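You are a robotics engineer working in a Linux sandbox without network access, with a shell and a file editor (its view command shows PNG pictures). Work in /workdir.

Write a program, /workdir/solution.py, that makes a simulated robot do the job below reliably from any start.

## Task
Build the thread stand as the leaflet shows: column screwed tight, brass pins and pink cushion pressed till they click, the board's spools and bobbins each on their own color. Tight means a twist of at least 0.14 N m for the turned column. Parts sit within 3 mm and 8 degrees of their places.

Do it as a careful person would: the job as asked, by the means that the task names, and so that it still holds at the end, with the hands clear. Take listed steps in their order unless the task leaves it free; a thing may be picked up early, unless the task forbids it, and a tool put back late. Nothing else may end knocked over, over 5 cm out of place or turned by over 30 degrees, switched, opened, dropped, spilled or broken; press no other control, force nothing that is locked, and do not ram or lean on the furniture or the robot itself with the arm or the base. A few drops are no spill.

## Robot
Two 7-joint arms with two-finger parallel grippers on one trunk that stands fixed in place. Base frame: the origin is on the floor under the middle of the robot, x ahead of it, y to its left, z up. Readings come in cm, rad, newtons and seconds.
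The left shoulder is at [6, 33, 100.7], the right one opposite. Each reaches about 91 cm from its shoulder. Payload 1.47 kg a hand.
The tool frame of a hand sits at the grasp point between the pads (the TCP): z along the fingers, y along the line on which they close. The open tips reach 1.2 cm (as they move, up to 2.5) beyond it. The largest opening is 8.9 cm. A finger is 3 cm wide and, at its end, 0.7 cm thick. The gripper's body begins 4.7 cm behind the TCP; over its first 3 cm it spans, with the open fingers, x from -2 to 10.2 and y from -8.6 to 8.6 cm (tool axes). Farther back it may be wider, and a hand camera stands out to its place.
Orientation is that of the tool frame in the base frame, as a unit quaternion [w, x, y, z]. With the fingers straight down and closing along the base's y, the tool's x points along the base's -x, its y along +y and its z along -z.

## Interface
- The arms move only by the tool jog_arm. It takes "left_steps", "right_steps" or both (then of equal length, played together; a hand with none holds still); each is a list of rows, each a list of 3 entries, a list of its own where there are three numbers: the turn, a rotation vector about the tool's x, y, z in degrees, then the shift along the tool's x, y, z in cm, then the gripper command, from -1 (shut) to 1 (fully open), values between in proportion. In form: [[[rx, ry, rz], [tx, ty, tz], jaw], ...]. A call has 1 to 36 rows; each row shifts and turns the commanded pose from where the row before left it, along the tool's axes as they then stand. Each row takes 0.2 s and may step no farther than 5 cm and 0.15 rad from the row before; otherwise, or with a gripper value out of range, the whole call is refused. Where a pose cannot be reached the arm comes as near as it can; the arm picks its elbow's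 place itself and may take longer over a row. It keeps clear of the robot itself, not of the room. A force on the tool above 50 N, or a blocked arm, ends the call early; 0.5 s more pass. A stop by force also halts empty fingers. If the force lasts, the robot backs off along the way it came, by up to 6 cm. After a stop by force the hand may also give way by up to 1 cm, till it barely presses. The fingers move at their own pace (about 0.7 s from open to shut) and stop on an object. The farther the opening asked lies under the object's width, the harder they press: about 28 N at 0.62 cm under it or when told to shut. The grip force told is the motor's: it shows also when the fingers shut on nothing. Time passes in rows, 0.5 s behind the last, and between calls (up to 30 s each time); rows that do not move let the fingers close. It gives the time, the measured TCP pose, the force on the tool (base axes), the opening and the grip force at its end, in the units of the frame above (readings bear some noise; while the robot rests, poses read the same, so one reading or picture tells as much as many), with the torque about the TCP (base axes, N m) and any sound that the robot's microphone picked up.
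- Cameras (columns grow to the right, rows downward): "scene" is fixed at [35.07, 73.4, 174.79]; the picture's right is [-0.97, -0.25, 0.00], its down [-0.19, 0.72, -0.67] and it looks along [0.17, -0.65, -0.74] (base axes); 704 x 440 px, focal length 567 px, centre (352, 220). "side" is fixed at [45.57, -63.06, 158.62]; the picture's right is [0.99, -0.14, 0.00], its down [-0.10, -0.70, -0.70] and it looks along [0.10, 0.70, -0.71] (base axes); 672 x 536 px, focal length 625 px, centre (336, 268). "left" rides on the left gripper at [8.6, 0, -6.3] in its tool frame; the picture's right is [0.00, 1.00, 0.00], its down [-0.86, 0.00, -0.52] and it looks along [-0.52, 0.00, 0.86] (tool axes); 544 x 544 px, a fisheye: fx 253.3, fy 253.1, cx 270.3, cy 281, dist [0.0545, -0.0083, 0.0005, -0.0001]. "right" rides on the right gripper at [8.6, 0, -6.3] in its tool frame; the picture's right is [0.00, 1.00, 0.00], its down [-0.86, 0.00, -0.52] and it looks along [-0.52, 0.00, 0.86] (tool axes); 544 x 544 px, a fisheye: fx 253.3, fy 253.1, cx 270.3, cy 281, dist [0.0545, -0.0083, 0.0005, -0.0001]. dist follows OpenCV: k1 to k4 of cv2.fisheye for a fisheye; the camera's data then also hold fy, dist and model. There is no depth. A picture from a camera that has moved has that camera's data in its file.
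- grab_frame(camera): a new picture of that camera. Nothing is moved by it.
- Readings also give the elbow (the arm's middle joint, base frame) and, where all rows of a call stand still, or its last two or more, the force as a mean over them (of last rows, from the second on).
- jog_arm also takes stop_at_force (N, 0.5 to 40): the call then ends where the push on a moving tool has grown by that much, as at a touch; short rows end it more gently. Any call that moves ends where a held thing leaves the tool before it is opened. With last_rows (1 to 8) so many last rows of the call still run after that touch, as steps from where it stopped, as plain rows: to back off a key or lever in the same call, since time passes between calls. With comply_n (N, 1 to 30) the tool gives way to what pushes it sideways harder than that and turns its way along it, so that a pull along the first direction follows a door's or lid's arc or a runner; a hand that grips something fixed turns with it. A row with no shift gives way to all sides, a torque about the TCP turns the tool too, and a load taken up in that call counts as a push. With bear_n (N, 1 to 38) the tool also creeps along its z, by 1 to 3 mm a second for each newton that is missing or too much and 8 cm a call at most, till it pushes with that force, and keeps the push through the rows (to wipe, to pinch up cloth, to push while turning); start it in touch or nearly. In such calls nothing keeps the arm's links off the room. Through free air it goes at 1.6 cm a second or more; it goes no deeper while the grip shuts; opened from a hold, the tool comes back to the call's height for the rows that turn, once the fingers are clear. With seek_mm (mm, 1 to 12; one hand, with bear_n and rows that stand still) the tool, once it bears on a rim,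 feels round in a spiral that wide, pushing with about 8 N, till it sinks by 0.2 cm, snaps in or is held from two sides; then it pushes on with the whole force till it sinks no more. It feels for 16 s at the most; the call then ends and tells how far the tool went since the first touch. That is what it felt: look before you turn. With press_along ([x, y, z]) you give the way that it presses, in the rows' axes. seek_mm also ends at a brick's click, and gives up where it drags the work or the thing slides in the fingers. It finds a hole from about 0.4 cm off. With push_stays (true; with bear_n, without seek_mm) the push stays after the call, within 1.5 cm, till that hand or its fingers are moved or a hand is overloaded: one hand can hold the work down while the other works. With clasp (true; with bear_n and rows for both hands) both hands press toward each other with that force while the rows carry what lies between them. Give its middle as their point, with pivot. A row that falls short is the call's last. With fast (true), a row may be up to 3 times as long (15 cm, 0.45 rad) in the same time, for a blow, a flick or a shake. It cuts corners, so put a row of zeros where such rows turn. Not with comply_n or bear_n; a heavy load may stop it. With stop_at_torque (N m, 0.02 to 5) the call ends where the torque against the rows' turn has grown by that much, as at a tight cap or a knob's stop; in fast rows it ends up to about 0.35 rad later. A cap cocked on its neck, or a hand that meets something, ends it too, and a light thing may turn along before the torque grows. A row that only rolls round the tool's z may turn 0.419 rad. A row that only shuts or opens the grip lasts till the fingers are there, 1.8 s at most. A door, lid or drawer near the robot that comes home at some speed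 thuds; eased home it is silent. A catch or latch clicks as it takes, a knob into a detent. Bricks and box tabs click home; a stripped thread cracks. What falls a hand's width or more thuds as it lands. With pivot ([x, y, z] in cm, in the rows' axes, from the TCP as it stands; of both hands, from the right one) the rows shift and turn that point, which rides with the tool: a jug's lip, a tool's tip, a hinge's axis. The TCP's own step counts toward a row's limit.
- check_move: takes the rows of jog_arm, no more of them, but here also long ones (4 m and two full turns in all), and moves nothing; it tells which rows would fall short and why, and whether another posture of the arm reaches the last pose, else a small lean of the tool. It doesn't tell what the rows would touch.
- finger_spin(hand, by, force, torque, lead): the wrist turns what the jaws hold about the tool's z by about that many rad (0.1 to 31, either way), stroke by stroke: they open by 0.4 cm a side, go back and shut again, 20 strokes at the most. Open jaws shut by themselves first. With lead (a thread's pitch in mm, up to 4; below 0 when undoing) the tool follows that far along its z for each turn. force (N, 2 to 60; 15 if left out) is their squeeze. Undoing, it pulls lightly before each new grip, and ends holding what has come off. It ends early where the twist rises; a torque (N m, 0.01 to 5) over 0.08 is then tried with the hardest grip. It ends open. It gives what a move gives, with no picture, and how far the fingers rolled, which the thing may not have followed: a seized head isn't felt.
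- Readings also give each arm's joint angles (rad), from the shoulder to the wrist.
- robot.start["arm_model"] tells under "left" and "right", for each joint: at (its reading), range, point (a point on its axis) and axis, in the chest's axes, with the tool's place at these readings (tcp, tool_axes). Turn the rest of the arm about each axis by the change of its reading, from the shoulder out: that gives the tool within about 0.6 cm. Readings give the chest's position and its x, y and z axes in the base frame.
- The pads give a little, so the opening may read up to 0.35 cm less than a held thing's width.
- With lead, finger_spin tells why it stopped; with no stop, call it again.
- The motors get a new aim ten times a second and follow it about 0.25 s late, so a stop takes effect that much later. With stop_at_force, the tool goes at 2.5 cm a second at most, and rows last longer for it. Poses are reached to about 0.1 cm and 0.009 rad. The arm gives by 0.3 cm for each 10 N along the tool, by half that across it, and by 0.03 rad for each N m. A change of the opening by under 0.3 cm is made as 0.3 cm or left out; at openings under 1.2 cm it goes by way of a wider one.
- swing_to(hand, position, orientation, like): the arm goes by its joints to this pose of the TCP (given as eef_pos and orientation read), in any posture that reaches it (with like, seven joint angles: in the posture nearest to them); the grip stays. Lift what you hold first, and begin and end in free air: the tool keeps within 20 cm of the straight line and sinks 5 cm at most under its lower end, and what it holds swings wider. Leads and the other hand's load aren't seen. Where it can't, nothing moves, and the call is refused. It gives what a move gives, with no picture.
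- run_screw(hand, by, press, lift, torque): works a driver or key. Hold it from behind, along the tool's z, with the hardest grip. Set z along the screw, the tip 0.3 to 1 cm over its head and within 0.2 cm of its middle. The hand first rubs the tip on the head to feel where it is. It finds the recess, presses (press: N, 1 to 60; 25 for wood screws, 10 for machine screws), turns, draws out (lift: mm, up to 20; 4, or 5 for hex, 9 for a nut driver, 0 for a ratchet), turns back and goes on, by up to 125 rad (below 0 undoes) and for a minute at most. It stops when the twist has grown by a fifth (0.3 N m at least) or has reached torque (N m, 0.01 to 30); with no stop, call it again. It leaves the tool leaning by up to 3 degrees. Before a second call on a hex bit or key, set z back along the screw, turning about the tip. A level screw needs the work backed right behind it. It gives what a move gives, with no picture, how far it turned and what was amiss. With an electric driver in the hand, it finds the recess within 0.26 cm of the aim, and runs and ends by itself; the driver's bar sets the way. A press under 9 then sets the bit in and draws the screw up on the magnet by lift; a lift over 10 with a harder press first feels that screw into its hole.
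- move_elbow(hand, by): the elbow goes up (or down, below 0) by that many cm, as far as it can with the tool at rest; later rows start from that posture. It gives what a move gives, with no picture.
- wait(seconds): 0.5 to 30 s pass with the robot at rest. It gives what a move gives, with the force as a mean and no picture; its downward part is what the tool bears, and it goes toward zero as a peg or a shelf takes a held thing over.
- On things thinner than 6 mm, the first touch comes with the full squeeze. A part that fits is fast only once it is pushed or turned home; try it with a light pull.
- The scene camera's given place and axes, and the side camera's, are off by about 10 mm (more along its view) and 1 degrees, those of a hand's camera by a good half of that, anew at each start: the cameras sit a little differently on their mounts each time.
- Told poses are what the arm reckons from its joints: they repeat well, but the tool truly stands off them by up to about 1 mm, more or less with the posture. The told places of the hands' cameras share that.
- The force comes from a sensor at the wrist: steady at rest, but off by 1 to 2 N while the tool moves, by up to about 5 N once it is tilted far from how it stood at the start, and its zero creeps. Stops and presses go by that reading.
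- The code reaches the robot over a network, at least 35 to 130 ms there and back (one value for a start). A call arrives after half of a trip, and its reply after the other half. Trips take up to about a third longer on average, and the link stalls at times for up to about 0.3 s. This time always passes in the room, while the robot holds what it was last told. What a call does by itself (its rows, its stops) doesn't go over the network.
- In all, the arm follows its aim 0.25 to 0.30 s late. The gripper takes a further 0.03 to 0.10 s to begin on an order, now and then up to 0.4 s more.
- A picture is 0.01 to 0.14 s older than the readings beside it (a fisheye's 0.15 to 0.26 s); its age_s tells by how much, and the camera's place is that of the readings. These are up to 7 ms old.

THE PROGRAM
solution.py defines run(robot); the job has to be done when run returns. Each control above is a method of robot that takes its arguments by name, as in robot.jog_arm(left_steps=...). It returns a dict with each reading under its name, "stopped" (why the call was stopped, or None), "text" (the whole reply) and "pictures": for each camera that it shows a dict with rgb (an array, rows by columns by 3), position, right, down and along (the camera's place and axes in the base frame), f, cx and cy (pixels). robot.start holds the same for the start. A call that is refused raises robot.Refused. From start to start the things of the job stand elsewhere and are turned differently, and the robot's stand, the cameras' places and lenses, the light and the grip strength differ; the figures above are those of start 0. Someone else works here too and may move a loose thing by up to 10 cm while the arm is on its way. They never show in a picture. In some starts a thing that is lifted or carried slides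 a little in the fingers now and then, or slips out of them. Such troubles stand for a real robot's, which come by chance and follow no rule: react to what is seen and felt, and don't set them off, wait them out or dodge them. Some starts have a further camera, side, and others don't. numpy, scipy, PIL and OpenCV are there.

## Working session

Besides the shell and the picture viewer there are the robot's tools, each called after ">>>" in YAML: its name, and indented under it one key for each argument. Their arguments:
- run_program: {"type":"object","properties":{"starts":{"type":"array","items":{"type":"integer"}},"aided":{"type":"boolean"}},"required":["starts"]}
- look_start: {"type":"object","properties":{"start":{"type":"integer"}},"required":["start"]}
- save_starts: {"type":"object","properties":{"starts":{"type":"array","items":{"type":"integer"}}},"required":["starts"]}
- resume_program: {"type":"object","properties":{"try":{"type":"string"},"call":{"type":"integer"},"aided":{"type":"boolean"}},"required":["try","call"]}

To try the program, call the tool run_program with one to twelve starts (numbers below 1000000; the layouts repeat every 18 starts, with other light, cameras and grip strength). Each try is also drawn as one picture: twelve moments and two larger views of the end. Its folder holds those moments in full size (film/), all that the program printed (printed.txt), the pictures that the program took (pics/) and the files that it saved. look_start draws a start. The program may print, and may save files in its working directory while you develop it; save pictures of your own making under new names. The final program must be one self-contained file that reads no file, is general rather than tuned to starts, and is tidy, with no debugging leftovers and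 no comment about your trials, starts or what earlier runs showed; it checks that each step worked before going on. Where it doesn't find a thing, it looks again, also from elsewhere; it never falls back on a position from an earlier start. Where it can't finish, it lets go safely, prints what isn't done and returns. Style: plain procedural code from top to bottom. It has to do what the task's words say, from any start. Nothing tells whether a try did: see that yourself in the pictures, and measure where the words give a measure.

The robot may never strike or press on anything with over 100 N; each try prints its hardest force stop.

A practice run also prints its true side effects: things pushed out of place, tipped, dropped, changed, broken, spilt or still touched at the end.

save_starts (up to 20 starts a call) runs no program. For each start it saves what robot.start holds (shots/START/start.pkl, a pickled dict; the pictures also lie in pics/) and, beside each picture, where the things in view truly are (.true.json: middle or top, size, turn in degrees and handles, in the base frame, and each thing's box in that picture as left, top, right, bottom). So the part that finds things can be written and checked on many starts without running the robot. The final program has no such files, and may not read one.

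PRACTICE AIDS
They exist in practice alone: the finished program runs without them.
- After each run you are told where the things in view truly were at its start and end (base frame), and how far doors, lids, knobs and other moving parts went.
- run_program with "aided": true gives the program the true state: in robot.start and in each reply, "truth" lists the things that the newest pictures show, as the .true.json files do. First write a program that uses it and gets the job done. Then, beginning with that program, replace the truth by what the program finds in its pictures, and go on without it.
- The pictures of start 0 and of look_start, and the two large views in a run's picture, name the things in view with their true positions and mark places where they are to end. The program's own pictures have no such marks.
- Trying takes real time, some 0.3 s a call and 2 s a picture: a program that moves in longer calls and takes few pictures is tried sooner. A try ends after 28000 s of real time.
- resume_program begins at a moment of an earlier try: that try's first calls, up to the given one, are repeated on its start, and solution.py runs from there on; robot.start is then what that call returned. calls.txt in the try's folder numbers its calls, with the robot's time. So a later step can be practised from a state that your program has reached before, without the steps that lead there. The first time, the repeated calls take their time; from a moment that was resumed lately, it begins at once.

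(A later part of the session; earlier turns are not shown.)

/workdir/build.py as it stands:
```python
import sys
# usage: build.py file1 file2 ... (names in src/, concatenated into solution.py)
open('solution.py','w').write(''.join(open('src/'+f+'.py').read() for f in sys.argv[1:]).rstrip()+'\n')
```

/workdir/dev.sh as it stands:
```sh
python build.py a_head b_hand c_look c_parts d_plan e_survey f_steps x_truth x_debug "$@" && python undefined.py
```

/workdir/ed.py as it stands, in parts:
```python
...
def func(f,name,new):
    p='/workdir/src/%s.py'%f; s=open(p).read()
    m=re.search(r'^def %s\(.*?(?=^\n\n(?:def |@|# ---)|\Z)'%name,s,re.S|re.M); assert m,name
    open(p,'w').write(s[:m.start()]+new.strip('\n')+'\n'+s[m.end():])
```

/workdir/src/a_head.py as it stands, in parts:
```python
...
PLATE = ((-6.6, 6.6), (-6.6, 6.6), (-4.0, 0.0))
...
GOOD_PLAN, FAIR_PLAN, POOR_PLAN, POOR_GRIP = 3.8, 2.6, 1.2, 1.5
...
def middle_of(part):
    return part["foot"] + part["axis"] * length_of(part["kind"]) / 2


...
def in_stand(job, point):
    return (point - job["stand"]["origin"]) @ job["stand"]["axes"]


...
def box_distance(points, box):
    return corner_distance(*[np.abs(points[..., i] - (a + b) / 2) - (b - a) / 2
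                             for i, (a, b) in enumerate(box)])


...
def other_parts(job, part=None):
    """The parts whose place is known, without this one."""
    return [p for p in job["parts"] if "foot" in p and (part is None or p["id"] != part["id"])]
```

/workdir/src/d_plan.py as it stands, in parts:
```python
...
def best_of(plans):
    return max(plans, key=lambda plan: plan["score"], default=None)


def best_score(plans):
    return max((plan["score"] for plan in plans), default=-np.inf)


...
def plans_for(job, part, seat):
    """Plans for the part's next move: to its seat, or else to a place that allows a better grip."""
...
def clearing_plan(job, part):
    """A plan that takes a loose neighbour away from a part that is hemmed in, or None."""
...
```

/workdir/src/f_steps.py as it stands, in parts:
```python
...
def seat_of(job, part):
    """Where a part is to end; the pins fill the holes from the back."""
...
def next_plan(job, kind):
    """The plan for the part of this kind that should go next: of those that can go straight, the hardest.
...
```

```bash
cd /workdir && cat src/a_head.py
```

```text
"""Builds the thread stand in the leaflet's order: column, pins, spools, bobbins, collar, cushion.

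Lengths are in cm. A part is a body of revolution, placed by the middle of its foot and by its
axis from foot to top. The dict "job" carries the robot, its last reading and all that was seen.
"""
import contextlib
import functools
import itertools

import cv2
import numpy as np
from scipy import ndimage
from scipy.optimize import least_squares
from scipy.spatial.transform import Rotation

HANDS = ("left", "right")
COLOURS = ("yellow", "red", "green", "blue")
UP = np.array([0.0, 0.0, 1.0])
FINGERS_DOWN = np.diag([1.0, -1.0, -1.0])

# hull: cylinders (radius, from, to) that enclose the part; bands: the stretches that the pads may
# hold, as (from, to, width, least length of contact); two_way: both ends look much alike.
KINDS = {
    "column": dict(hull=[(1.48, 0, 1.9), (1.29, 0, 8.55), (0.38, 8.5, 10.2)], two_way=False,
                   bands=[(3.95, 8.5, 2.55, 2.0), (0.0, 1.6, 2.92, 1.3), (8.55, 10.2, 0.74, 1.2)]),
    "pin": dict(hull=[(0.25, 0, 7.6)], two_way=True, bands=[(3.2, 7.6, 0.5, 1.8)]),
    "spool": dict(hull=[(1.6, 0, 4.0)], two_way=True, bands=[(0.0, 4.0, 3.15, 1.4)]),
    "bobbin": dict(hull=[(1.0, 0, 1.2)], two_way=True, bands=[(0.0, 1.2, 2.0, 0.7)]),
    "collar": dict(hull=[(2.8, 0, 1.6)], two_way=False, bands=[(0.3, 1.6, 5.55, 0.7)]),
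    "cushion": dict(hull=[(1.8, 0, 4.1), (2.35, 0.6, 3.8)], two_way=False, bands=[(1.2, 3.2, 4.65, 1.2)]),
}

# What a part looks like, from the middle of its foot to the middle of its top: radius, height and
# the paint of the stretch that begins there ("own" is the colour of a spool or bobbin).
PROFILES = {
    "column": [(0, 0, "dark"), (0.3, 0, "wood"), (1.42, 0, "wood"), (1.47, 1.58, "wood"), (0.99, 2.2, "wood"),
               (0.91, 3.0, "wood"), (1.27, 3.92, "wood"), (1.26, 6.82, "wood"), (1.0, 7.44, "wood"),
               (1.25, 8.02, "wood"), (1.23, 8.5, "wood"), (0.4, 8.55, "wood"), (0.35, 10.2, "wood"), (0, 10.2, "")],
    "pin": [(0, 0, "brass"), (0.25, 0, "brass"), (0.25, 7.6, "brass"), (0, 7.6, "")],
    "spool": [(0, 0, "dark"), (0.28, 0, ""), (0.63, 0, "own"), (1.19, 0, ""), (1.47, 0, ""), (1.6, 0.15, ""),
              (1.56, 0.45, ""), (1.48, 0.48, "own"), (1.48, 3.52, ""), (1.56, 3.55, ""), (1.6, 3.85, ""), (1.47, 4, ""),
              (1.19, 4, "own"), (0.63, 4, ""), (0.28, 4, "dark"), (0, 4, "")],
    "bobbin": [(0, 0, "dark"), (0.24, 0, "own"), (1.01, 0.06, "own"), (1.01, 1.14, "own"), (0.24, 1.2, "dark"),
               (0, 1.2, "")],
    "collar": [(0, 0, "dark"), (0.4, 0, "wood"), (2.44, 0, "wood"), (2.74, 0.28, "wood"), (2.79, 1.25, "wood"),
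               (2.56, 1.5, "wood"), (2.5, 0.56, "wood"), (0.4, 0.52, "dark"), (0, 0.52, "")],
    "cushion": [(0, 0, "dark"), (0.4, 0, "wood"), (1.76, 0, "wood"), (1.8, 0.5, "pink"), (2.13, 0.8, "pink"),
                (2.32, 1.7, "pink"), (2.33, 2.85, "pink"), (2.07, 3.56, "pink"), (1.3, 3.92, "pink"),
                (0.5, 4.08, "white"), (0, 4.1, "")],
}

# The workplace in the frame of the base's top face: boxes as (from, to) along x, y and z.
BOARD = ((-10.0, 12.0), (-33.0, 33.0), (-4.0, -2.0))
TABLE = ((-14.0, 60.0), (-90.0, 90.0), (-9.0, -2.9))
PLATE = ((-6.6, 6.6), (-6.6, 6.6), (-4.0, 0.0))
RACK = ((-7.0, -4.6), (-29.0, -10.4), (-4.0, -0.4))
FIXTURES = (
    BOARD, TABLE, PLATE, RACK,
    ((-7.8, 7.8), (-3.1, 3.1), (-4.0, -1.0)),      # jig
    ((-3.1, 3.1), (-7.8, 7.8), (-4.0, -1.0)),
    ((-0.3, 0.3), (-0.3, 0.3), (-4.0, 1.3)),       # the column's stud
    ((10.2, 12.0), (-20.3, 20.3), (-4.0, -0.7)),   # the leaflet's ledge
    ((27.0, 60.0), (-90.0, 90.0), (-4.0, 40.0)),   # the machines at the back
)
LEAFLET = dict(foot=np.array([11.0, 0.0, -2.0]), lean=np.radians(27), half_width=20.9, length=33.0)
WOOL_CONE = dict(foot=np.array([23.0, -27.0, -2.9]), radius=4.8, height=15.5)
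HOLES = dict(yellow=(-4.1, -4.1), red=(-4.1, 4.1), green=(4.1, -4.1), blue=(4.1, 4.1))
DOT_RADIUS = 2.14

# Where each kind ends, in the leaflet's order. height: of its foot over the base; entry: how much
# higher it meets its hole or peg; sink: how far below that it is surely in; play: how far off the
# middle it still goes in; proud: how much too high it stands till it is screwed or pressed home;
# gaps: how far above its place it may be let go.
SEATS = {
    "column": dict(height=0.0, entry=1.3, sink=0.55, play=0.1, proud=0.3, gaps=(0.3,)),
    "pin": dict(height=-1.2, entry=1.2, sink=0.25, play=0.08, proud=0.4, gaps=(0,)),
    "spool": dict(height=0.0, entry=6.4, sink=1.0, play=0.25, proud=0, gaps=(0, 0.8, 1.6)),
    "bobbin": dict(height=4.0, entry=2.4, sink=0.8, play=0.18, proud=0, gaps=(0, 0.6, 1.1)),
    "collar": dict(height=8.5, entry=1.7, sink=0.7, play=0.1, proud=0, gaps=(0, 0.5)),
    "cushion": dict(height=9.0, entry=1.25, sink=0.55, play=0.1, proud=0.1, gaps=(0,)),
}
PUSH_FITS = ("pin", "cushion")
TIGHT = 0.2   # N m; a margin over the 0.14 asked for
CAMERA = np.array([8.6, 0.0, -6.3])
PLAIN_POSTURE = [-0.46, -0.47, 0.0, 2.04, 0.0, 1.57, 0.0]
RELEASE_PLAY = 0.8
CARRY_STEPS = dict(pin=0.7)   # cm a row; a pin that slips from a fast hand is flung far
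SAG = 1.3     # room under a carried part, beyond the usual, in case it slides in the fingers
GOOD_PLAN, FAIR_PLAN, POOR_PLAN, POOR_GRIP = 3.8, 2.6, 1.2, 1.5
SURE, FOUND, STILL_THERE, GONE = 2.2, 1.4, 1.1, 0.7   # marks on the scale of a pose's "quality"

# Paints as ranges (hue from, hue to, least saturation), once a picture is balanced on the board's grey.
BOARD_GREY = (0.485, 0.5, 0.515)
PAINTS = dict(yellow=[(37, 64, 0.5), (42, 64, 0.25)], red=[(-10, 7, 0.27)], green=[(100, 155, 0.2)],
              blue=[(213, 243, 0.24)], pink=[(-40, -10, 0.25)], wood=[(6, 26, 0.3), (4, 22, 0.15)],
              brass=[(25, 48, 0.48), (31, 48, 0.25)])


# ---------------------------------------------------------------- geometry

def unit(v):
    v = np.asarray(v, float)
    return v / np.maximum(np.linalg.norm(v, axis=-1, keepdims=True), 1e-9)


def turn(rotvec):
    return Rotation.from_rotvec(rotvec).as_matrix()


def angle_between(a, b):
    return np.degrees(np.arccos(np.clip(np.sum(unit(a) * unit(b), axis=-1), -1, 1)))


def ring(count):
    angles = np.arange(count) * 2 * np.pi / count
    return np.c_[np.cos(angles), np.sin(angles), 0 * angles]


def frame_along(axis, beside=(0.0, 1.0, 0.0)):
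    """Frames whose z is the axis and whose y lies as near to `beside` as it can."""
    z = unit(axis)
    x = np.cross(beside, z)
    x = unit(np.where(np.linalg.norm(x, axis=-1, keepdims=True) < 0.05, np.cross(UP, z), x))
    return np.stack([x, np.cross(z, x), z], axis=-1)


def length_of(kind):
    return max(top for _, _, top in KINDS[kind]["hull"])


def radius_of(kind):
    return max(radius for radius, _, _ in KINDS[kind]["hull"])


def middle_of(part):
    return part["foot"] + part["axis"] * length_of(part["kind"]) / 2


def name_of(part):
    return (part.get("colour", "") + " " + part["kind"]).strip()


def lies_flat(part):
    return abs(part["axis"][2]) < 0.3


def placed(part, foot, axis):
    return dict(part, foot=np.asarray(foot, float), axis=unit(axis))


def reversed_part(part):
    return placed(part, part["foot"] + part["axis"] * length_of(part["kind"]), -part["axis"])


def on_stand(job, point):
    """A point of the workplace's frame, in the robot's frame."""
    return job["stand"]["origin"] + np.asarray(point, float) @ job["stand"]["axes"].T


def on_base(job, point):
    """The same for the base itself, which has some play in its jig."""
    return job["base"][:3] + np.asarray(point, float) @ turn(job["base"][3] * UP).T


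def in_stand(job, point):
    return (point - job["stand"]["origin"]) @ job["stand"]["axes"]


def corner_distance(*excesses):
    """Signed distance from a shape, given how far a point lies beyond each pair of its faces."""
    outside = np.sqrt(sum(np.maximum(e, 0) ** 2 for e in excesses))
    return outside + np.minimum(np.maximum.reduce(excesses), 0)


def box_distance(points, box):
    return corner_distance(*[np.abs(points[..., i] - (a + b) / 2) - (b - a) / 2
                             for i, (a, b) in enumerate(box)])


def hull_distance(points, foot, axis, hull):
    offset = points - foot.astype(points.dtype)
    along = offset @ axis.astype(points.dtype)
    across = np.sqrt(np.maximum(np.einsum("...i,...i", offset, offset) - along ** 2, 0))
    return np.minimum.reduce([corner_distance(across - r, np.abs(along - (a + b) / 2) - (b - a) / 2)
                              for r, a, b in hull])


def part_distance(points, part):
    return hull_distance(points, part["foot"], part["axis"], KINDS[part["kind"]]["hull"])


def fixture_distance(job, points):
    if "stand" not in job:
        return points[..., 2] - job["shoulder"]["left"][2]
    local = in_stand(job, points).astype(np.float32)
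    found = [box_distance(local, box) for box in FIXTURES]
    found.append(hull_distance(local, WOOL_CONE["foot"], UP, [(WOOL_CONE["radius"], 0, WOOL_CONE["height"])]))
    x, y, z = np.moveaxis(local - LEAFLET["foot"].astype(np.float32), -1, 0)
    sin, cos = float(np.sin(LEAFLET["lean"])), float(np.cos(LEAFLET["lean"]))
    found.append(corner_distance(z * sin - x * cos, np.abs(y) - LEAFLET["half_width"],
                                 x * sin + z * cos - LEAFLET["length"]))
    return np.minimum.reduce(found)


def scene_distance(job, points, parts):
    """Distance of points from the fixtures and from these parts."""
    points = np.asarray(points, np.float32)
    flat = points.reshape(-1, 3)
    distance = fixture_distance(job, flat)
    for part in parts:
        reach = np.hypot(length_of(part["kind"]) / 2, radius_of(part["kind"])) + 7
        offset = flat - middle_of(part).astype(np.float32)
        near = np.einsum("ij,ij->i", offset, offset) < reach ** 2
        distance[near] = np.minimum(distance[near], part_distance(flat[near], part))
    return distance.reshape(points.shape[:-1])


def other_parts(job, part=None):
    """The parts whose place is known, without this one."""
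    return [p for p in job["parts"] if "foot" in p and (part is None or p["id"] != part["id"])]
```

```bash
cd /workdir && cp -r src src_033 && cat > e10.py <<'EOF'
from ed import *
func("f_steps", "next_plan", '''def next_plan(job, kind):
    """The plan for the part of this kind that should go next: of those that can go straight, the hardest.

    A part that has fallen on the base goes first. Where none can be taken well, a neighbour is cleared away.
    """
    loose = [part for part in other_parts(job) if part["kind"] == kind and not part["seated"]]
    plans = list(filter(None, (best_of(plans_for(job, part, seat_of(job, part))) for part in loose)))
    if best_score(plans) < POOR_PLAN:
        return next(filter(None, (clearing_plan(job, part) for part in loose)), best_of(plans))
    fallen = [plan for plan in plans if box_distance(in_stand(job, middle_of(plan["part"])), PLATE) < 2.2]
    straight = [plan for plan in plans if plan["seat"] and plan["score"] > GOOD_PLAN and kind != "pin"]
    return best_of(fallen) or min(straight, key=lambda plan: plan["score"], default=best_of(plans))
''')
EOF
cat ed.py; python e10.py; grep -n "def next_plan" -A16 src/f_steps.py; cat treg.py | head -60; cat mock.py | head -40
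```

```text
import re
def sub(f,a,b,n=1):
    p='/workdir/src/%s.py'%f; s=open(p).read(); assert s.count(a)==n,(f,a,s.count(a)); open(p,'w').write(s.replace(a,b))
def func(f,name,new):
    p='/workdir/src/%s.py'%f; s=open(p).read()
    m=re.search(r'^def %s\(.*?(?=^\n\n(?:def |@|# ---)|\Z)'%name,s,re.S|re.M); assert m,name
    open(p,'w').write(s[:m.start()]+new.strip('\n')+'\n'+s[m.end():])
416:def next_plan(job, kind):
417-    """The plan for the part of this kind that should go next: of those that can go straight, the hardest.
418-
419-    A part that has fallen on the base goes first. Where none can be taken well, a neighbour is cleared away.
420-    """
421-    loose = [part for part in other_parts(job) if part["kind"] == kind and not part["seated"]]
422-    plans = list(filter(None, (best_of(plans_for(job, part, seat_of(job, part))) for part in loose)))
423-    if best_score(plans) < POOR_PLAN:
424-        return next(filter(None, (clearing_plan(job, part) for part in loose)), best_of(plans))
425-    fallen = [plan for plan in plans if box_distance(in_stand(job, middle_of(plan["part"])), PLATE) < 2.2]
426-    straight = [plan for plan in plans if plan["seat"] and plan["score"] > GOOD_PLAN and kind != "pin"]
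427-    return best_of(fallen) or min(straight, key=lambda plan: plan["score"], default=best_of(plans))
428-
429-
430-def move_next(job, kind):
431-    """Takes a part of this kind to its seat, or to a place that allows a better grip."""
432-    unknown = len(missing(job))
# survey regression: treg.py RUN..
from shotlib import *
for run in sys.argv[1:]:
    S=shots(run); first=[s for s in S if not s['stack']][:20]; first=[s for i,s in enumerate(first) if i not in(0,10)]
    job,V,T=views_in(first,0,999); out=[]; t0=time.time()
    for part in missing(job):
        f=locate(job,V,part)
        if f is None: out.append('MISS '+name_of(part)); continue
        remember(job,f); e=min([np.linalg.norm(middle_of(t)-middle_of(f)) for t in T if name_of(t)==name_of(f)] or [99])
        if e>.25: out.append('%s e%.2f q%.1f'%(name_of(f),e,f['quality']))
    print(run,'%.0fs'%(time.time()-t0),out,flush=True)
# kinematic dry run of planning and routes (no physics, no pictures): mock.py SEED N..
__name__='x'; exec(open('tplan.py').read())
class Robot:
    class Refused(Exception): pass
    def __init__(s): s.pose={}; s.w=dict.fromkeys(HANDS,8.88); s.hold=dict.fromkeys(HANDS,0); s.n=0; s.rows=0
    def reading(s):
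        r=dict(stopped=None,text='')
        for h,(p,f) in s.pose.items():
            q=Rotation.from_matrix(f).as_quat(); c=coordinates(s.job,h,p,f)
            r.update({h+'_orientation':[q[3],*q[:3]],h+'_eef_pos':p+s.job['offset'][h],h+'_width':s.w[h],h+'_force':[0,0,0],h+'_joint angles':[0,0,0,0,0,1,c[5]*side_of(h)]})
        return r
    def check_move(s,**k): return dict(text='')
    def jog_arm(s,left_steps=None,right_steps=None,**k):
        h='left' if left_steps else 'right'; p,f=s.pose[h]; s.n+=1
        for r,t,j in left_steps or right_steps:
            p=p+f@t; f=f@turn(np.radians(r)); s.w[h]=max((j+1)*4.44,s.hold[h]); s.rows+=1; assert np.linalg.norm(r)<8.59 and np.linalg.norm(t)<5
        s.pose[h]=(p,f); return s.reading()
look=lambda job,hand:{}
seen_again=lambda job,views,part,*a,**k:part
forget_moved=lambda *a:False
has_slid=lambda *a:False
feel_length=lambda job,hand,home,frame,seat:home
is_upside_down=lambda *a:False
def feel_in(job,hand,home,frame,seat): move_straight(job,hand,home+(seat['entry']-seat['sink'])*UP,frame); job['H']=home; return True
def press(job,hand,*a): move_straight(job,hand,job["H"],pose_of(job,hand)[1]); job["heard"]="snap"; return 999
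def slide_down(job,hand,height,u): shift(job,hand,(max(height,job['H'][2])-pose_of(job,hand)[0][2])*UP)
def found_on_seat(job,views,part): note_seated(job,part); return True
def refit_base(job,hand): return views_from(job,hand,base_poses(job,hand)[:3])
def twist_home(*a): return 1
twist_on=lambda *a:0
def turn_about(job,hand,centre,pose,start,end,step,**k): return 'x'
def search(job):
    print('   SEARCH',[(name_of(p),in_stand(job,p['was']+p['axis']*length_of(p['kind'])/2),p['axis']) for p in missing(job)])
    for p in missing(job): p['foot']=p['was']; p['searches']+=2
    views_from(job,'left',board_poses(job,'left'))
_pick=pick
def pick(job,plan):
    job['P']=plan; return _pick(job,plan)
_ra=reach_around
def reach_around(job,hand,part,*a):
```

```bash
cd /workdir && diff -u src_031/c_look.py src/c_look.py; diff -u src_031/c_parts.py src/c_parts.py; nproc
```

```text
--- src_031/c_look.py	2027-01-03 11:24:34.861400441 +0000
+++ src/c_look.py	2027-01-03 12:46:18.822286492 +0000
@@ -66,10 +66,12 @@
     return np.median(samples[greyish], axis=0) if greyish.sum() > 20 else np.full(3, 140, np.float32)
 
 
-def without_broad(share):
-    """A paint's share, without the patches that are too broad to be a pin."""
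-    broad = cv2.morphologyEx((share > 0.1).astype(np.uint8), cv2.MORPH_OPEN, np.ones((15, 15), np.uint8))
-    return share * (cv2.dilate(broad, np.ones((9, 9), np.uint8)) == 0)
+def too_broad(mask, saturation):
+    """The patches of a mask that are too broad to be a pin, less the stripes of stronger colour on them."""
+    square = np.ones((15, 15), np.uint8)
+    broad = cv2.dilate(cv2.morphologyEx(mask.astype(np.uint8), cv2.MORPH_OPEN, square), np.ones((9, 9), np.uint8))
+    stripes = cv2.morphologyEx(cv2.GaussianBlur(saturation, (0, 0), 1), cv2.MORPH_TOPHAT, square) > 0.15
+    return (broad > 0) & ~stripes
 
 
 def make_view(job, hand, picture, tool, width):
@@ -84,10 +86,11 @@
     hue, saturation, value = cv2.split(cv2.cvtColor(rgb, cv2.COLOR_RGB2HSV))
     shares = dict(dark=(0.3 - value) / 0.15, white=(value - 0.6) / 0.1 * (saturation < 0.2))
     for name, ranges in PAINTS.items():
-        found = [np.minimum.reduce([0.5 + ((high - low) / 2 - np.abs((hue - (low + high) / 2 + 180) % 360 - 180)) / 5,
-                                    0.5 + (saturation - least) / 0.14, (value - 0.03) / 0.04])
-                 for low, high, least in ranges]
-        shares[name] = np.maximum.reduce([without_broad(share) if name == "brass" else share for share in found])
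+        shares[name] = np.maximum.reduce([
+            np.minimum.reduce([0.5 + ((high - low) / 2 - np.abs((hue - (low + high) / 2 + 180) % 360 - 180)) / 5,
+                               0.5 + (saturation - least) / 0.14, (value - 0.03) / 0.04])
+            for low, high, least in ranges])
+    shares["brass"][too_broad(shares["brass"] > 0.1, saturation)] = 0
     view["paint"] = {name: (255 * np.clip(share, 0, 1) * view["clear"]).astype(np.uint8)
                      for name, share in shares.items()}
     red, green, blue = cv2.split(np.log(rgb + 0.08))
--- src_031/c_parts.py	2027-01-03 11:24:34.861442701 +0000
+++ src/c_parts.py	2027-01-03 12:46:18.824171982 +0000
@@ -101,6 +101,16 @@
     return evidence
 
 
+def past_column(job, eye, points):
+    """Which points the column, once it is screwed in, doesn't hide from an eye above it."""
+    if not any(part["kind"] == "column" and part["done"] for part in job["parts"]):
+        return True
+    sight, top = points - eye, (on_base(job, (0, 0, 8.3)) - eye).astype(points.dtype)
+    under_top = top[2] / np.minimum(sight[..., 2], -1e-3)
+    nearest = np.clip(sight[..., :2] @ top[:2] / (sight[..., 0] ** 2 + sight[..., 1] ** 2 + 1e-6), under_top, 1)
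+    return (under_top > 1) | (np.hypot(nearest * sight[..., 0] - top[0], nearest * sight[..., 1] - top[1]) > 1.25)
+
+
 def cover_of(job, views, evidence, kind, middles, axes):
     """For poses of a part: how much of its paint the views confirm, and how much they should show."""
     points, normals, paints = surface_of(kind)
@@ -111,7 +121,7 @@
         camera = [a.astype(np.float32) for a in camera_of(job, view)]
         sight = camera[0] - points
         size = np.maximum(np.einsum("nmi,nmi->nm", normals, sight), 0) / np.einsum("nmi,nmi->nm", sight, sight) ** 1.25
-        pixels = project(view, camera, points)
+        size, pixels = size * past_column(job, camera[0], points), project(view, camera, points)
         due += (size * pixel_values(view["clear"], pixels)).sum(axis=1)
         for name, image in maps.items():
             confirmed += (size[:, paints == name] * pixel_values(image, pixels[:, paints == name])).sum(axis=1)
@@ -135,6 +145,7 @@
         camera = [a.astype(np.float32) for a in camera_of(job, view)]
         pixels = project(view, camera, grid)
         weight = pixel_values(view["clear"], pixels) / np.sum((grid - camera[0]) ** 2, axis=-1) ** 2 * 25 ** 4
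+        weight *= past_column(job, camera[0], grid)
         votes += weight * np.maximum(pixel_values(maps[name], pixels), 0)
         voters += weight
     blur = (0.4, 0.4, 2.0) if part["kind"] == "pin" else min(radius_of(part["kind"]), 1.5) * np.array([1.4, 1.4, 0.9])
@@ -201,12 +212,11 @@
 
 
 def in_sight(job, eye, points):
-    """Which points no fixture hides from an eye."""
-    eye, points = in_stand(job, eye), in_stand(job, points) + 0.1 * UP
-    boxes = np.array(FIXTURES)
-    crossings = (boxes - eye[:, None]) / (points - eye + 1e-9)[:, None, :, None]
+    """Which points neither a fixture nor the column hides from an eye."""
+    start, ends = in_stand(job, eye), in_stand(job, points) + 0.1 * UP
+    crossings = (np.array(FIXTURES) - start[:, None]) / (ends - start + 1e-9)[:, None, :, None]
     enter, leave = crossings.min(axis=3).max(axis=2), crossings.max(axis=3).min(axis=2)
-    return ~((enter < leave) & (enter > 0) & (enter < 1)).any(axis=1)
+    return ~((enter < leave) & (enter > 0) & (enter < 1)).any(axis=1) & past_column(job, eye, points)
 
 
 def edge_marks(job, view, part, reach):
2
```

```bash
cd /workdir && export OMP_NUM_THREADS=1 && bash dev.sh && head -20 shotlib.py && (python treg.py 023_start0 023_start1 023_start2 023_start3 023_start4 023_start5 024_start6 024_start7 024_start8 > o1.txt 2>&1 & python treg.py 024_start9 024_start11 024_start12 024_start13 024_start15 024_start16 024_start17 020_start10 020_start14 > o2.txt 2>&1; wait); cat o1.txt o2.txt
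```

```text
import pickle,sys,glob,os,time
import numpy as np, cv2
np.set_printoptions(precision=2,suppress=True,linewidth=200)
for f in 'a_head b_hand c_look c_parts d_plan e_survey f_steps x_truth'.split(): exec(open('/workdir/src/%s.py'%f).read())
def shots(run):
    return pickle.load(open(glob.glob('/workdir/runs/%s/shots.pkl'%run)[0],'rb'))
def restore(s):
    job=pickle.loads(s['job']); h=s['hand']; [(p.setdefault('searches',0),p.setdefault('failed',())) for p in job['parts']]
    q=Rotation.from_matrix(s['tool'][1]).as_quat()
    job['reading']={h+'_orientation':[q[3],*q[:3]],h+'_eef_pos':s['tool'][0]+job['offset'][h],h+'_width':s['width']}
    p=dict(s); p['rgb']=cv2.imdecode(s['jpg'],1)
    v=make_view(job,h,p,s['tool'],s['width']); v['rgb']=p['rgb']
    return job,v
def true_of(s,part):
    ts=[t for t in truth_parts(s.get('truth') or []) if name_of(t)==name_of(part)]
    return min(ts,key=lambda t:np.linalg.norm(middle_of(t)-middle_of(part))) if ts else None
def outline(job,v,im,part,col=(0,255,0),k=1,o=(0,0)):
    cam=camera_of(job,v); fr=frame_along(part['axis'])
    pts,_=outline_of(part['kind'],(cam[0]-part['foot'])@fr)
    for x,y in project(v,cam,part['foot']+pts@fr.T): cv2.circle(im,(int((x+.5-o[0])*k),int((y+.5-o[1])*k)),1,col,-1)
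023_start0 28s []
023_start1 25s []
023_start2 25s []
023_start3 24s ['yellow spool e0.25 q2.5', 'green spool e0.25 q2.7']
023_start4 27s []
023_start5 28s []
024_start6 25s []
024_start7 26s []
024_start8 27s []
024_start9 25s []
024_start11 25s ['yellow spool e0.25 q2.0']
024_start12 27s []
024_start13 25s []
024_start15 25s []
024_start16 24s ['pin e69.06 q2.1']
024_start17 24s []
020_start10 29s []
020_start14 25s []
```

```bash
cd /workdir && cat tfalse.py tseat.py; ls runs | tail -60; cat piclib.py
```

```text
# best false pin once all true parts are known
from shotlib import *
ims=[]
for run in sys.argv[2:]:
    S=shots(run); first=[s for s in S if not s['stack']][:20]; first=[s for i,s in enumerate(first) if i not in(0,10)]
    job,V,T=views_in(first,0,999); Q=[]
    nxt=[s for s in S if 'pick' in s['stack']][0]; job=restore(nxt)[0]
    pins=[p for p in job['parts'] if p['kind']=='pin']
    for p in pins: forget(job,p)
    job['parts'].append(dict(pins[0],id=15)); 
    for p in missing(job):
        f=locate(job,V,p)
        if f is None: Q.append('-'); continue
        remember(job,f); L=in_stand(job,middle_of(f)); ok=abs(L[0]+5.75)<.3 and f['axis'][2]>.99
        Q.append('%.1f'%f['quality']+('' if ok else ' FALSE%s%s m%.2f c%.2f'%(L.round(1),f['axis'].round(1),f['match'],f['cover'])))
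        if not ok: ims+=[crop(job,V[i],[f],60,2) for i in views_of(job,V,middle_of(f),2)]
    print(run,*Q,flush=True)
if ims: sheet(ims,sys.argv[1],6)
from shotlib import *
def test(job,views,part,foot):
    ev=[evidence_for(job,v,part) for v in views]
    r=radius_of(part['kind'])+.3
    out=[]
    for off in np.r_[np.zeros((1,3)),r*ring(10)]:
        pose=placed(part,foot+off,UP)
        f=rated(job,views,fit_to_edges(job,views,pose,(4,3,2,1.5),((0.1,0.1,0.4),0.03)),ev); f['shift']=np.linalg.norm(f['foot']-pose['foot']); f['off']=np.linalg.norm((f['foot']-foot)[:2]); out.append(f)
    s=out[0]; ok=s['match']+min(s['cover'],0)>.25 and s['shift']<.5
    alts=[f['quality'] for f in out[1:] if f['off']>.7*r and abs(f['foot'][2]-foot[2])<.3]
    return ok,s['quality'],max(alts,default=0),s
rng=np.random.default_rng(0)
for run in sys.argv[1:]:
  for s in shots(run):
    if s['stack'][-1:]!=['seat_part']: continue
    job,v=restore(s)
    ps=[p for p in job['parts'] if 'seat' in p and not p['seated'] and 'colour' in p]
    if not ps: continue
    part=ps[0]; foot=part['seat']['foot']
    ok,q,a,f=test(job,[v],part,foot)
    sight=foot-camera_of(job,v)[0]; h=unit(sight*(1,1,0)); r=radius_of(part['kind'])+.28
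    neg=[test(job,[v],part,foot+sg*r*h) for sg in (1,-1)]
    print(run[-8:],s['n'],name_of(part).ljust(13),'down %3.0f'%angle_between(sight,-UP),int(ok),'q %.1f alt %.1f m%.2f c%.2f'%(q,a,f['match'],f['cover']),'| neg',*['%d %.1f/%.1f'%n[:3] for n in neg])
020_start11
020_start14
021_start0
022_start0
023_start0
023_start1
023_start2
023_start3
023_start4
023_start5
024_start11
024_start12
024_start13
024_start15
024_start16
024_start17
024_start6
024_start7
024_start8
024_start9
025_start100
025_start101
025_start102
025_start103
025_start104
025_start105
026_start106
026_start107
026_start108
026_start109
026_start110
026_start111
027_start112
027_start113
027_start114
027_start115
027_start116
027_start117
028_start114
029_start1
029_start2
029_start3
029_start7
030_start0
030_start13
030_start4
030_start5
030_start8
030_start9
031_start1
031_start14
031_start17
031_start4
031_start6
031_start9
032_start14
033_start1
033_start4
033_start6
033_start9
from shotlib import *
import json
def pic_views(folder,S,names,job,width=8.88):
    V=[]
    for n in names:
        h=n.split('_')[1]; s=[s for s in S if s['hand']==h][0]
        A=np.array([s['right'],s['down'],s['along']]).T; j0=pickle.loads(s['job'])
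        rel=s['tool'][1].T@A; off=(np.array(s['position'])-s['tool'][0]-j0['offset'][h])@s['tool'][1]
        p=json.load(open(folder+'/'+n+'.json')); p['rgb']=cv2.imread(folder+'/'+n+'.png')[...,::-1].copy()
        F=Rotation.from_matrix(np.array([p['right'],p['down'],p['along']]).T@rel.T).as_matrix()
        tool=(np.array(p['position'])-F@off-job['offset'][h],F)
        v=make_view(job,h,p,tool,width); v.update(rgb=p['rgb'],tool=tool,width=width); V.append(v)
    return V
def set_tool(job,v):
    h=v['hand']; q=Rotation.from_matrix(v['tool'][1]).as_quat()
    job['reading']={h+'_orientation':[q[3],*q[:3]],h+'_eef_pos':v['tool'][0]+job['offset'][h],h+'_width':v['width']}
```

```bash
cd /workdir && export OMP_NUM_THREADS=1 && (python tfalse.py v/fa.png 024_start16 023_start0 023_start1 023_start2 023_start3 023_start4 023_start5 024_start6 024_start7 > o1.txt 2>&1 & python tfalse.py v/fb.png 024_start8 024_start9 024_start11 024_start12 024_start13 024_start15 024_start17 020_start10 020_start14 > o2.txt 2>&1; wait); cat o1.txt o2.txt; sed -n 20,60p shotlib.py
```

```text
024_start16 2.4 2.2 2.1 FALSE[17.1 52.6 -1.5][-0.6 -0.6  0.5] m0.39 c0.60 2.1 2.0
023_start0 2.1 2.0 2.0 1.7 -
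023_start1 2.3 2.5 2.2 2.1 -
023_start2 2.4 2.2 2.1 2.0 -
023_start3 2.4 2.4 2.4 2.2 -
023_start4 2.4 2.4 2.2 2.1 -
023_start5 2.3 2.2 1.9 1.6 -
024_start6 2.4 2.2 2.2 2.1 -
024_start7 2.1 2.0 2.0 1.9 -
024_start8 2.5 2.4 2.2 2.0 -
024_start9 2.3 2.2 2.0 1.7 -
024_start11 2.6 2.6 2.6 2.3 -
024_start12 2.4 2.2 2.2 1.9 -
024_start13 2.5 2.4 2.3 1.9 -
024_start15 2.3 2.3 2.1 2.1 -
024_start17 2.4 2.1 1.9 1.7 -
020_start10 2.2 2.2 2.1 2.1 -
020_start14 2.3 2.3 2.2 2.1 -
    for x,y in project(v,cam,part['foot']+pts@fr.T): cv2.circle(im,(int((x+.5-o[0])*k),int((y+.5-o[1])*k)),1,col,-1)
def crop(job,v,parts,half=90,k=1.6,centre=None):
    c=project(v,camera_of(job,v),middle_of(parts[0]) if centre is None else centre); o=np.clip(c-half,0,544-2*half).astype(int)
    im=cv2.resize(v['rgb'][o[1]:o[1]+2*half,o[0]:o[0]+2*half,::-1],None,fx=k,fy=k,interpolation=cv2.INTER_CUBIC)
    for p,col in zip(parts,[(0,255,0),(255,0,255),(0,255,255)]): outline(job,v,im,p,col,k,o)
    return im
def sheet(ims,name,cols=5):
    ims=ims+[0*ims[0]]*(-len(ims)%cols)
    cv2.imwrite('/workdir/v/'+name,np.vstack([np.hstack(ims[i:i+cols]) for i in range(0,len(ims),cols)]))
def views_in(S,a,b):
    """views of the shots with call numbers a..b, made with the job of the last one"""
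    L=[s for s in S if a<=s['n']<=b]; job,_=restore(L[-1]); V=[]; T=[]
    for s in L:
        p=dict(s); p['rgb']=cv2.imdecode(s['jpg'],1); v=make_view(job,s['hand'],p,s['tool'],s['width']); v['rgb']=p['rgb']; V.append(v)
        for t in truth_parts(s.get('truth') or []):
            if not any(name_of(u)==name_of(t) and np.linalg.norm(middle_of(u)-middle_of(t))<.5 for u in T): T.append(t)
    return job,V,T
def paint_crop(job,v,centre,name,half,k):
    c=project(v,camera_of(job,v),centre); o=np.clip(c-half,0,544-2*half).astype(int)
    return cv2.cvtColor(cv2.resize(v['paint'][name][o[1]:o[1]+2*half,o[0]:o[0]+2*half],None,fx=k,fy=k),cv2.COLOR_GRAY2BGR)
```

```bash
cd /workdir && sed -n 60,353p src/c_parts.py
```

```text
            paints += [paint] * len(outward)
    return np.concatenate(points).astype(np.float32), np.concatenate(normals).astype(np.float32), np.array(paints)


def paint_of(part):
    return part.get("colour") or dict(pin="brass", cushion="pink").get(part["kind"], "wood")


def blot(job, view, points):
    """The pixels that a convex body through these points covers."""
    mask = np.zeros(view["shape"], np.uint8)
    pixels = project(view, camera_of(job, view), points)
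    cv2.fillConvexPoly(mask, cv2.convexHull(np.clip(pixels, -999, 999).round().astype(np.int32)), 1)
    return cv2.dilate(mask, np.ones((3, 3), np.uint8)) > 0


def evidence_for(job, view, part):
    """For each paint of a part, how far each pixel speaks for the part (1) or against it (-1)."""
    evidence = {}
    eye = camera_of(job, view)[0]
    others = [(other, blot(job, view, part_balls(other)[:, :3])) for other in other_parts(job, part)
              if np.linalg.norm(middle_of(other) - eye) < 60]
    for name in set(surface_of(part["kind"])[2]):
        paint = paint_of(part) if name == "own" else name
        share = view["paint"][paint].astype(np.float32) / 255
        known = np.zeros(view["shape"], bool)
        dot = HOLES.get("yellow" if paint == "brass" else paint)
        if dot:
            known |= blot(job, view, on_base(job, (*dot, 0) + (DOT_RADIUS + 0.15) * ring(24)))
        if paint == "wood":
            plate = np.clip(9.5 * ring(48), -6.6, 6.6)[:, None] - np.outer((0, 2), UP)
            known |= blot(job, view, on_stand(job, plate).reshape(-1, 3))
            for hole in HOLES.values():
                known &= ~blot(job, view, on_base(job, (*hole, 0) + (DOT_RADIUS - 0.3) * ring(24)))
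        for other, covered in others:
            if paint_of(other) == paint or {paint_of(other), paint} in ({"wood", "pink"}, {"yellow", "brass"}):
                known |= covered
        against = (1 - share) * (0.3 if paint in ("dark", "white", "brass") else 1)
        if part["kind"] == "bobbin":
            against *= 1 - 0.8 * (view["paint"]["white"] > 127)
        evidence[name] = (share * ~known - against) * view["clear"]
    return evidence


def past_column(job, eye, points):
    """Which points the column, once it is screwed in, doesn't hide from an eye above it."""
    if not any(part["kind"] == "column" and part["done"] for part in job["parts"]):
        return True
    sight, top = points - eye, (on_base(job, (0, 0, 8.3)) - eye).astype(points.dtype)
    under_top = top[2] / np.minimum(sight[..., 2], -1e-3)
    nearest = np.clip(sight[..., :2] @ top[:2] / (sight[..., 0] ** 2 + sight[..., 1] ** 2 + 1e-6), under_top, 1)
    return (under_top > 1) | (np.hypot(nearest * sight[..., 0] - top[0], nearest * sight[..., 1] - top[1]) > 1.25)


def cover_of(job, views, evidence, kind, middles, axes):
    """For poses of a part: how much of its paint the views confirm, and how much they should show."""
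    points, normals, paints = surface_of(kind)
    frames = frame_along(axes).astype(np.float32).transpose(0, 2, 1)
    points, normals = middles[:, None].astype(np.float32) + points @ frames, normals @ frames
    confirmed, due = np.zeros(len(middles)), np.zeros(len(middles))
    for view, maps in zip(views, evidence):
        camera = [a.astype(np.float32) for a in camera_of(job, view)]
        sight = camera[0] - points
        size = np.maximum(np.einsum("nmi,nmi->nm", normals, sight), 0) / np.einsum("nmi,nmi->nm", sight, sight) ** 1.25
        size, pixels = size * past_column(job, camera[0], points), project(view, camera, points)
        due += (size * pixel_values(view["clear"], pixels)).sum(axis=1)
        for name, image in maps.items():
            confirmed += (size[:, paints == name] * pixel_values(image, pixels[:, paints == name])).sum(axis=1)
    return confirmed, due


def on_leaflet(x, y):
    return (x > LEAFLET["foot"][0] - 0.5) & (np.abs(y) < LEAFLET["half_width"])


def likely_places(job, views, evidence, part, count):
    """The places on and about the board at which the views agree most on the part's paint.

    Wood hardly shows on the base, so a wooden part that was lost is always looked for there too.
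    """
    name = "own" if "colour" in part else paint_of(part)
    x, y, z = np.meshgrid(np.arange(-15, 24, 0.4), np.arange(-50, 50, 0.4), np.arange(-2.6, 3.6, 0.6), indexing="ij")
    grid = on_stand(job, np.stack([x, y, z], axis=-1)).astype(np.float32)
    votes, voters = np.zeros(x.shape, np.float32), np.zeros(x.shape, np.float32)
    for view, maps in zip(views, evidence):
        camera = [a.astype(np.float32) for a in camera_of(job, view)]
        pixels = project(view, camera, grid)
        weight = pixel_values(view["clear"], pixels) / np.sum((grid - camera[0]) ** 2, axis=-1) ** 2 * 25 ** 4
        weight *= past_column(job, camera[0], grid)
        votes += weight * np.maximum(pixel_values(maps[name], pixels), 0)
        voters += weight
    blur = (0.4, 0.4, 2.0) if part["kind"] == "pin" else min(radius_of(part["kind"]), 1.5) * np.array([1.4, 1.4, 0.9])
    votes = ndimage.gaussian_filter((votes / (voters + 0.3)) ** 2, blur)
    votes[on_leaflet(x, y) | (np.hypot(x - WOOL_CONE["foot"][0], y - WOOL_CONE["foot"][1]) < 6)] = 0
    if part["kind"] == "pin":
        votes[box_distance(np.stack([x, y, 0 * z - 1], axis=-1), RACK) < 0] *= 6
    places = list(on_base(job, 3 * ring(4))) if name == "wood" and "was" in part else []
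    for _ in range(count):
        best = np.unravel_index(votes.argmax(), votes.shape)
        if votes[best] > 0.02:
            places.append(grid[best].astype(float))
        votes[np.hypot(x - x[best], y - y[best]) < 3.5] = 0
    return places


def views_of(job, views, point, count=6):
    """The views that show a point best."""
    eyes = [camera_of(job, view) for view in views]
    seen = [(np.linalg.norm(eye[0] - point), i) for i, (view, eye) in enumerate(zip(views, eyes))
            if pixel_values(view["clear"], project(view, eye, point + 0.8 * ring(4))).any()]
    return [i for distance, i in sorted(seen)[:count] if distance < 2 * min(seen)[0] + 4]


def at_rest(job, part, middles, axes):
    """These middles of a part, raised or lowered till it lies on the fixtures or on top of a standing part."""
    kind = part["kind"]
    rims = part_balls(dict(kind=kind, axis=UP, foot=-length_of(kind) / 2 * UP))[:, :3]
    points = in_stand(job, middles[:, None] + rims @ frame_along(axes).transpose(0, 2, 1))
    floor = np.full(points.shape[:-1], TABLE[2][1])
    for box in FIXTURES:
        over = np.all([(points[..., i] > box[i][0] + 0.35) & (points[..., i] < box[i][1] - 0.35)
                       for i in (0, 1)], axis=0)
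        if kind == "pin" and box is RACK:
            over &= np.abs(axes[:, 2:]) < 0.95
        floor[over] = np.maximum(floor[over], box[2][1])
    for other in other_parts(job, part):
        if abs(other["axis"][2]) > 0.95 and "pin" not in (kind, other["kind"]):
            over = np.linalg.norm((middles - middle_of(other))[:, :2], axis=1) < radius_of(other["kind"])
            floor[over] = np.maximum(floor[over], in_stand(job, middle_of(other))[2] + length_of(other["kind"]) / 2)
    return middles + (floor - points[..., 2]).max(axis=1)[:, None] * UP


def poses_by_paint(job, views, evidence, part, place):
    """Distinct poses near a place that explain the paint in the views, the best first."""
    rng, kind = np.random.default_rng(0), part["kind"]
    axes = np.concatenate([[UP] * 3, ring(16), unit(ring(6) + 2 * UP), unit(ring(6) + 0.7 * UP), [-UP]])
    middles = np.tile(place, (len(axes), 1))
    for step, tilt, tries in ((0.6, 0, 30), (0.35, 0.15, 16), (0.2, 0.12, 20), (0.12, 0.08, 24), (0.06, 0.04, 24)):
        moves = rng.normal(size=(3, len(axes), tries, 3)) * (np.arange(tries) > 0)[:, None]
        middles = middles[:, None] + step * (moves[0] + moves[1] * axes[:, None] * length_of(kind) / 3)
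        axes = unit(axes[:, None] + moves[2] * tilt * (np.arange(tries) % 2)[:, None]).reshape(-1, 3)
        middles = at_rest(job, part, middles.reshape(-1, 3), axes)
        scores = cover_of(job, views, evidence, kind, middles, axes)[0].reshape(-1, tries)
        order = np.argsort(-scores.max(axis=1))[:max(8, len(scores) * 2 // 3)]
        middles, axes = (a.reshape(-1, tries, 3)[order, scores[order].argmax(axis=1)] for a in (middles, axes))
    poses, least = [], max(0.5 * scores.max(), 0)
    for middle, axis, score in zip(middles, axes, scores[order].max(axis=1)):
        for way in (1,) if KINDS[kind]["two_way"] else (1, -1):
            likeness = [pose["axis"] @ axis * way for pose in poses]
            if max(np.abs(likeness) if KINDS[kind]["two_way"] else likeness, default=0) < 0.96 and score > least:
                poses.append(placed(part, middle - way * axis * length_of(kind) / 2, way * axis))
    return poses[:4]


def in_sight(job, eye, points):
    """Which points neither a fixture nor the column hides from an eye."""
    start, ends = in_stand(job, eye), in_stand(job, points) + 0.1 * UP
    crossings = (np.array(FIXTURES) - start[:, None]) / (ends - start + 1e-9)[:, None, :, None]
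    enter, leave = crossings.min(axis=3).max(axis=2), crossings.max(axis=3).min(axis=2)
    return ~((enter < leave) & (enter > 0) & (enter < 1)).any(axis=1) & past_column(job, eye, points)


def edge_marks(job, view, part, reach):
    """The part's outline in its own frame, with the nearest edges of a view, their normals and weights.

    Near a camera the normals are shortened, so that a misfit of 1 stays about a millimetre.
    """
    camera, frame = camera_of(job, view), frame_along(part["axis"])
    points, tangents = outline_of(part["kind"], (camera[0] - part["foot"]) @ frame)
    pixels, normals = normals_of(view, camera, part["foot"] + points @ frame.T, tangents @ frame.T)
    clear = pixel_values(view["clear"], pixels) & in_sight(job, camera[0], part["foot"] + points @ frame.T)
    if not clear.any():
        return view, points[:0], pixels[:0], normals[:0], np.zeros(0)
    scale = max(1, 0.085 * view["focal"][0] / np.linalg.norm(camera[0] - middle_of(part)))
    edges, strength = nearest_edges(view, pixels[clear], normals[clear], reach * scale)
    return view, points[clear], edges, normals[clear] / scale, np.clip(strength / 0.3 - 0.2, 0, 1)


def fit_to_edges(job, views, part, reaches, slack=(1.0, 0.5), axes=np.eye(3)):
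    """Moves a part onto the edges in the views; "match" tells which share of its outline is there.

    slack is how far its place (cm) and its axis (rad) are in doubt beforehand, along the given axes.
    """
    half = length_of(part["kind"]) / 2 * UP
    first = part

    def moved(values):
        frame = turn(values[3:] @ frame_along(part["axis"]).T[:2]) @ frame_along(part["axis"])
        return middle_of(part) + values[:3], frame

    def misfits(values):
        middle, frame = moved(values)
        seen = [np.sum((project(view, camera_of(job, view), middle + (points - half) @ frame.T) - edges) * normals,
                       axis=1) for view, points, edges, normals, _ in marks]
        return np.concatenate(seen + [2 * (middle - middle_of(first)) @ axes / slack[0],
                                      2 * (frame[:, 2] - first["axis"]) @ axes / slack[1]])

    for reach in reaches:
        marks = [edge_marks(job, view, part, reach) for view in views]
        strength = np.concatenate([mark[4] for mark in marks])
        values = np.zeros(5)
        offsets = misfits(values)
        slopes = np.array([misfits(nudge) - offsets for nudge in np.eye(5) * 1e-3]).T / 1e-3
        for _ in range(5):
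            left = (offsets + slopes @ values)[:-6]
            weights = np.sqrt(np.r_[strength / (1 + (left / (0.3 * reach)) ** 2), np.ones(6)])
            values = np.linalg.lstsq(slopes * weights[:, None], -offsets * weights, rcond=None)[0]
        middle, frame = moved(values)
        part = placed(part, middle - frame @ half, frame[:, 2])
    return dict(part, match=np.sum(strength * np.exp(-(left / 0.8) ** 2)) / max(len(left), 20), outline=len(left))


def fit_resting(job, views, part, reaches):
    """Fits a part to the edges; it stands or lies level unless it overhangs or a tilt fits clearly better."""
    kind = part["kind"]
    free = fit_to_edges(job, views, part, reaches)
    standing = abs(free["axis"][2]) > 0.7
    level = UP * np.sign(free["axis"][2]) if standing else unit(free["axis"] * (1, 1, 0))
    if kind == "column" and not standing:
        level = unit(level - 0.025 * UP)
    middle = at_rest(job, part, middle_of(free)[None], level[None])[0]
    if angle_between(level, free["axis"]) > min(15 / radius_of(kind), 20) or abs(middle[2] - middle_of(free)[2]) > 0.7:
        return free
    pose = placed(free, middle - level * length_of(kind) / 2, level)
    if scene_distance(job, np.r_[middle[:2], part_balls(pose)[:, 2].min()], other_parts(job, part)) > 0.6:
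        return free
    pose = fit_to_edges(job, views, pose, (3, 2, 1.5), ((1, 1, 0.01), 0.001 if standing else (0.5, 0.5, 0.001)))
    return pose if pose["match"] > free["match"] - 0.1 else free


def rated(job, views, part, evidence=None):
    """A fitted pose with its "cover", the share of its paint that is confirmed, and its "quality" in all."""
    evidence = evidence or [evidence_for(job, view, part) for view in views]
    confirmed, due = cover_of(job, views, evidence, part["kind"], middle_of(part)[None], part["axis"][None])
    cover = confirmed[0] / max(due[0], 1e-6)
    return dict(part, cover=cover, quality=cover + 4 * part["match"])


def best_pose(poses, least):
    """The best of these rated poses, or None if none is better than the least quality asked."""
    return max((pose for pose in poses if pose["quality"] > least), key=lambda pose: pose["quality"], default=None)


def best_along(job, views, evidence, part):
    """The best place of a thin part along its own axis, which its edges alone hardly tell."""
    poses = [placed(part, part["foot"] + step * part["axis"], part["axis"]) for step in np.arange(-1.6, 1.7, 0.2)]
    poses = [rated(job, views, fit_to_edges(job, views, pose, (1.5,), (0.05, 0.01)), evidence) for pose in poses]
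    return max(poses, key=lambda pose: pose["quality"] + pose["cover"])


def is_borne(job, part):
    """Whether a pose rests on the fixtures or on another part, as a loose thing must."""
    middle = middle_of(part)
    lift = at_rest(job, part, middle[None], part["axis"][None])[0, 2] - middle[2]
    leans = scene_distance(job, part_balls(part)[:, :3], other_parts(job, part)).min() < 0.4
    x, y, _ = in_stand(job, middle)
    return x > TABLE[0][0] - 0.5 and not on_leaflet(x, y) and lift < 0.8 and (lift > -0.8 or leans)


def locate(job, views, part):
    """The part as the views show it, or None. Many an edge resembles a fallen pin, so that has to show clearly."""
    evidence = [evidence_for(job, view, part) for view in views]
    best = None
    for place in likely_places(job, views, evidence, part, 5):
        chosen = views_of(job, views, place)
        near, maps = [views[i] for i in chosen], [evidence[i] for i in chosen]
        for pose in poses_by_paint(job, near, maps, part, place) if len(near) > 1 else ():
            pose = rated(job, near, fit_resting(job, near, pose, (3, 3, 2, 1.5)), maps)
            fallen_pin = part["kind"] == "pin" and abs(pose["axis"][2]) < 0.99
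            if fallen_pin and pose["quality"] > GONE:
                pose = rated(job, near, fit_resting(job, near, best_along(job, near, maps, pose), (1.5,)), maps)
            match, cover = (0.37, 0.3) if fallen_pin and abs(pose["axis"][2]) < 0.97 else (0.18, 0)
            plausible = pose["match"] > match and pose["cover"] > cover and is_borne(job, pose)
            if plausible and pose["quality"] > (best["quality"] if best else FOUND):
                best = pose
    if best is not None and KINDS[part["kind"]]["two_way"] and best["axis"] @ (UP + 0.3 * part.get("axis", UP)) < 0:
        best = reversed_part(best)
    return best


def seen_again(job, views, part, slack=(0.25, 0.25, 0.04), least=STILL_THERE):
    """The part, corrected a little by these views, or None if it isn't where it should be."""
    pose = rated(job, views, fit_to_edges(job, views, part, (3, 2, 1.5), (slack, 0.03)))
    return pose if min(pose["quality"], 6 * pose["match"]) > least else None


def well_in_view(job, view, part):
    """Whether a view shows the place of a part from near and with nothing before it."""
    camera, points = camera_of(job, view), part_balls(part)[:, :3]
    line = middle_of(part) + (camera[0] - middle_of(part)) * np.linspace(0.02, 0.6, 30)[:, None]
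    free = min((part_distance(line, other).min() for other in other_parts(job, part)), default=9)
    shown = pixel_values(view["clear"], project(view, camera, points)) & in_sight(job, camera[0], points)
    near = np.linalg.norm(camera[0] - middle_of(part)) < 30
    return near and free > 0.6 * radius_of(part["kind"]) and shown.mean() > 0.75
```

```bash
cd /workdir && ls v/v 2>/dev/null; ls -t v | head -3; export OMP_NUM_THREADS=1; python tfalse.py fa.png 024_start16
```

```text
a.png
b.png
ends.pkl
024_start16 2.4 2.2 2.1 FALSE[17.1 52.6 -1.5][-0.6 -0.6  0.5] m0.39 c0.60 2.1 2.0
```

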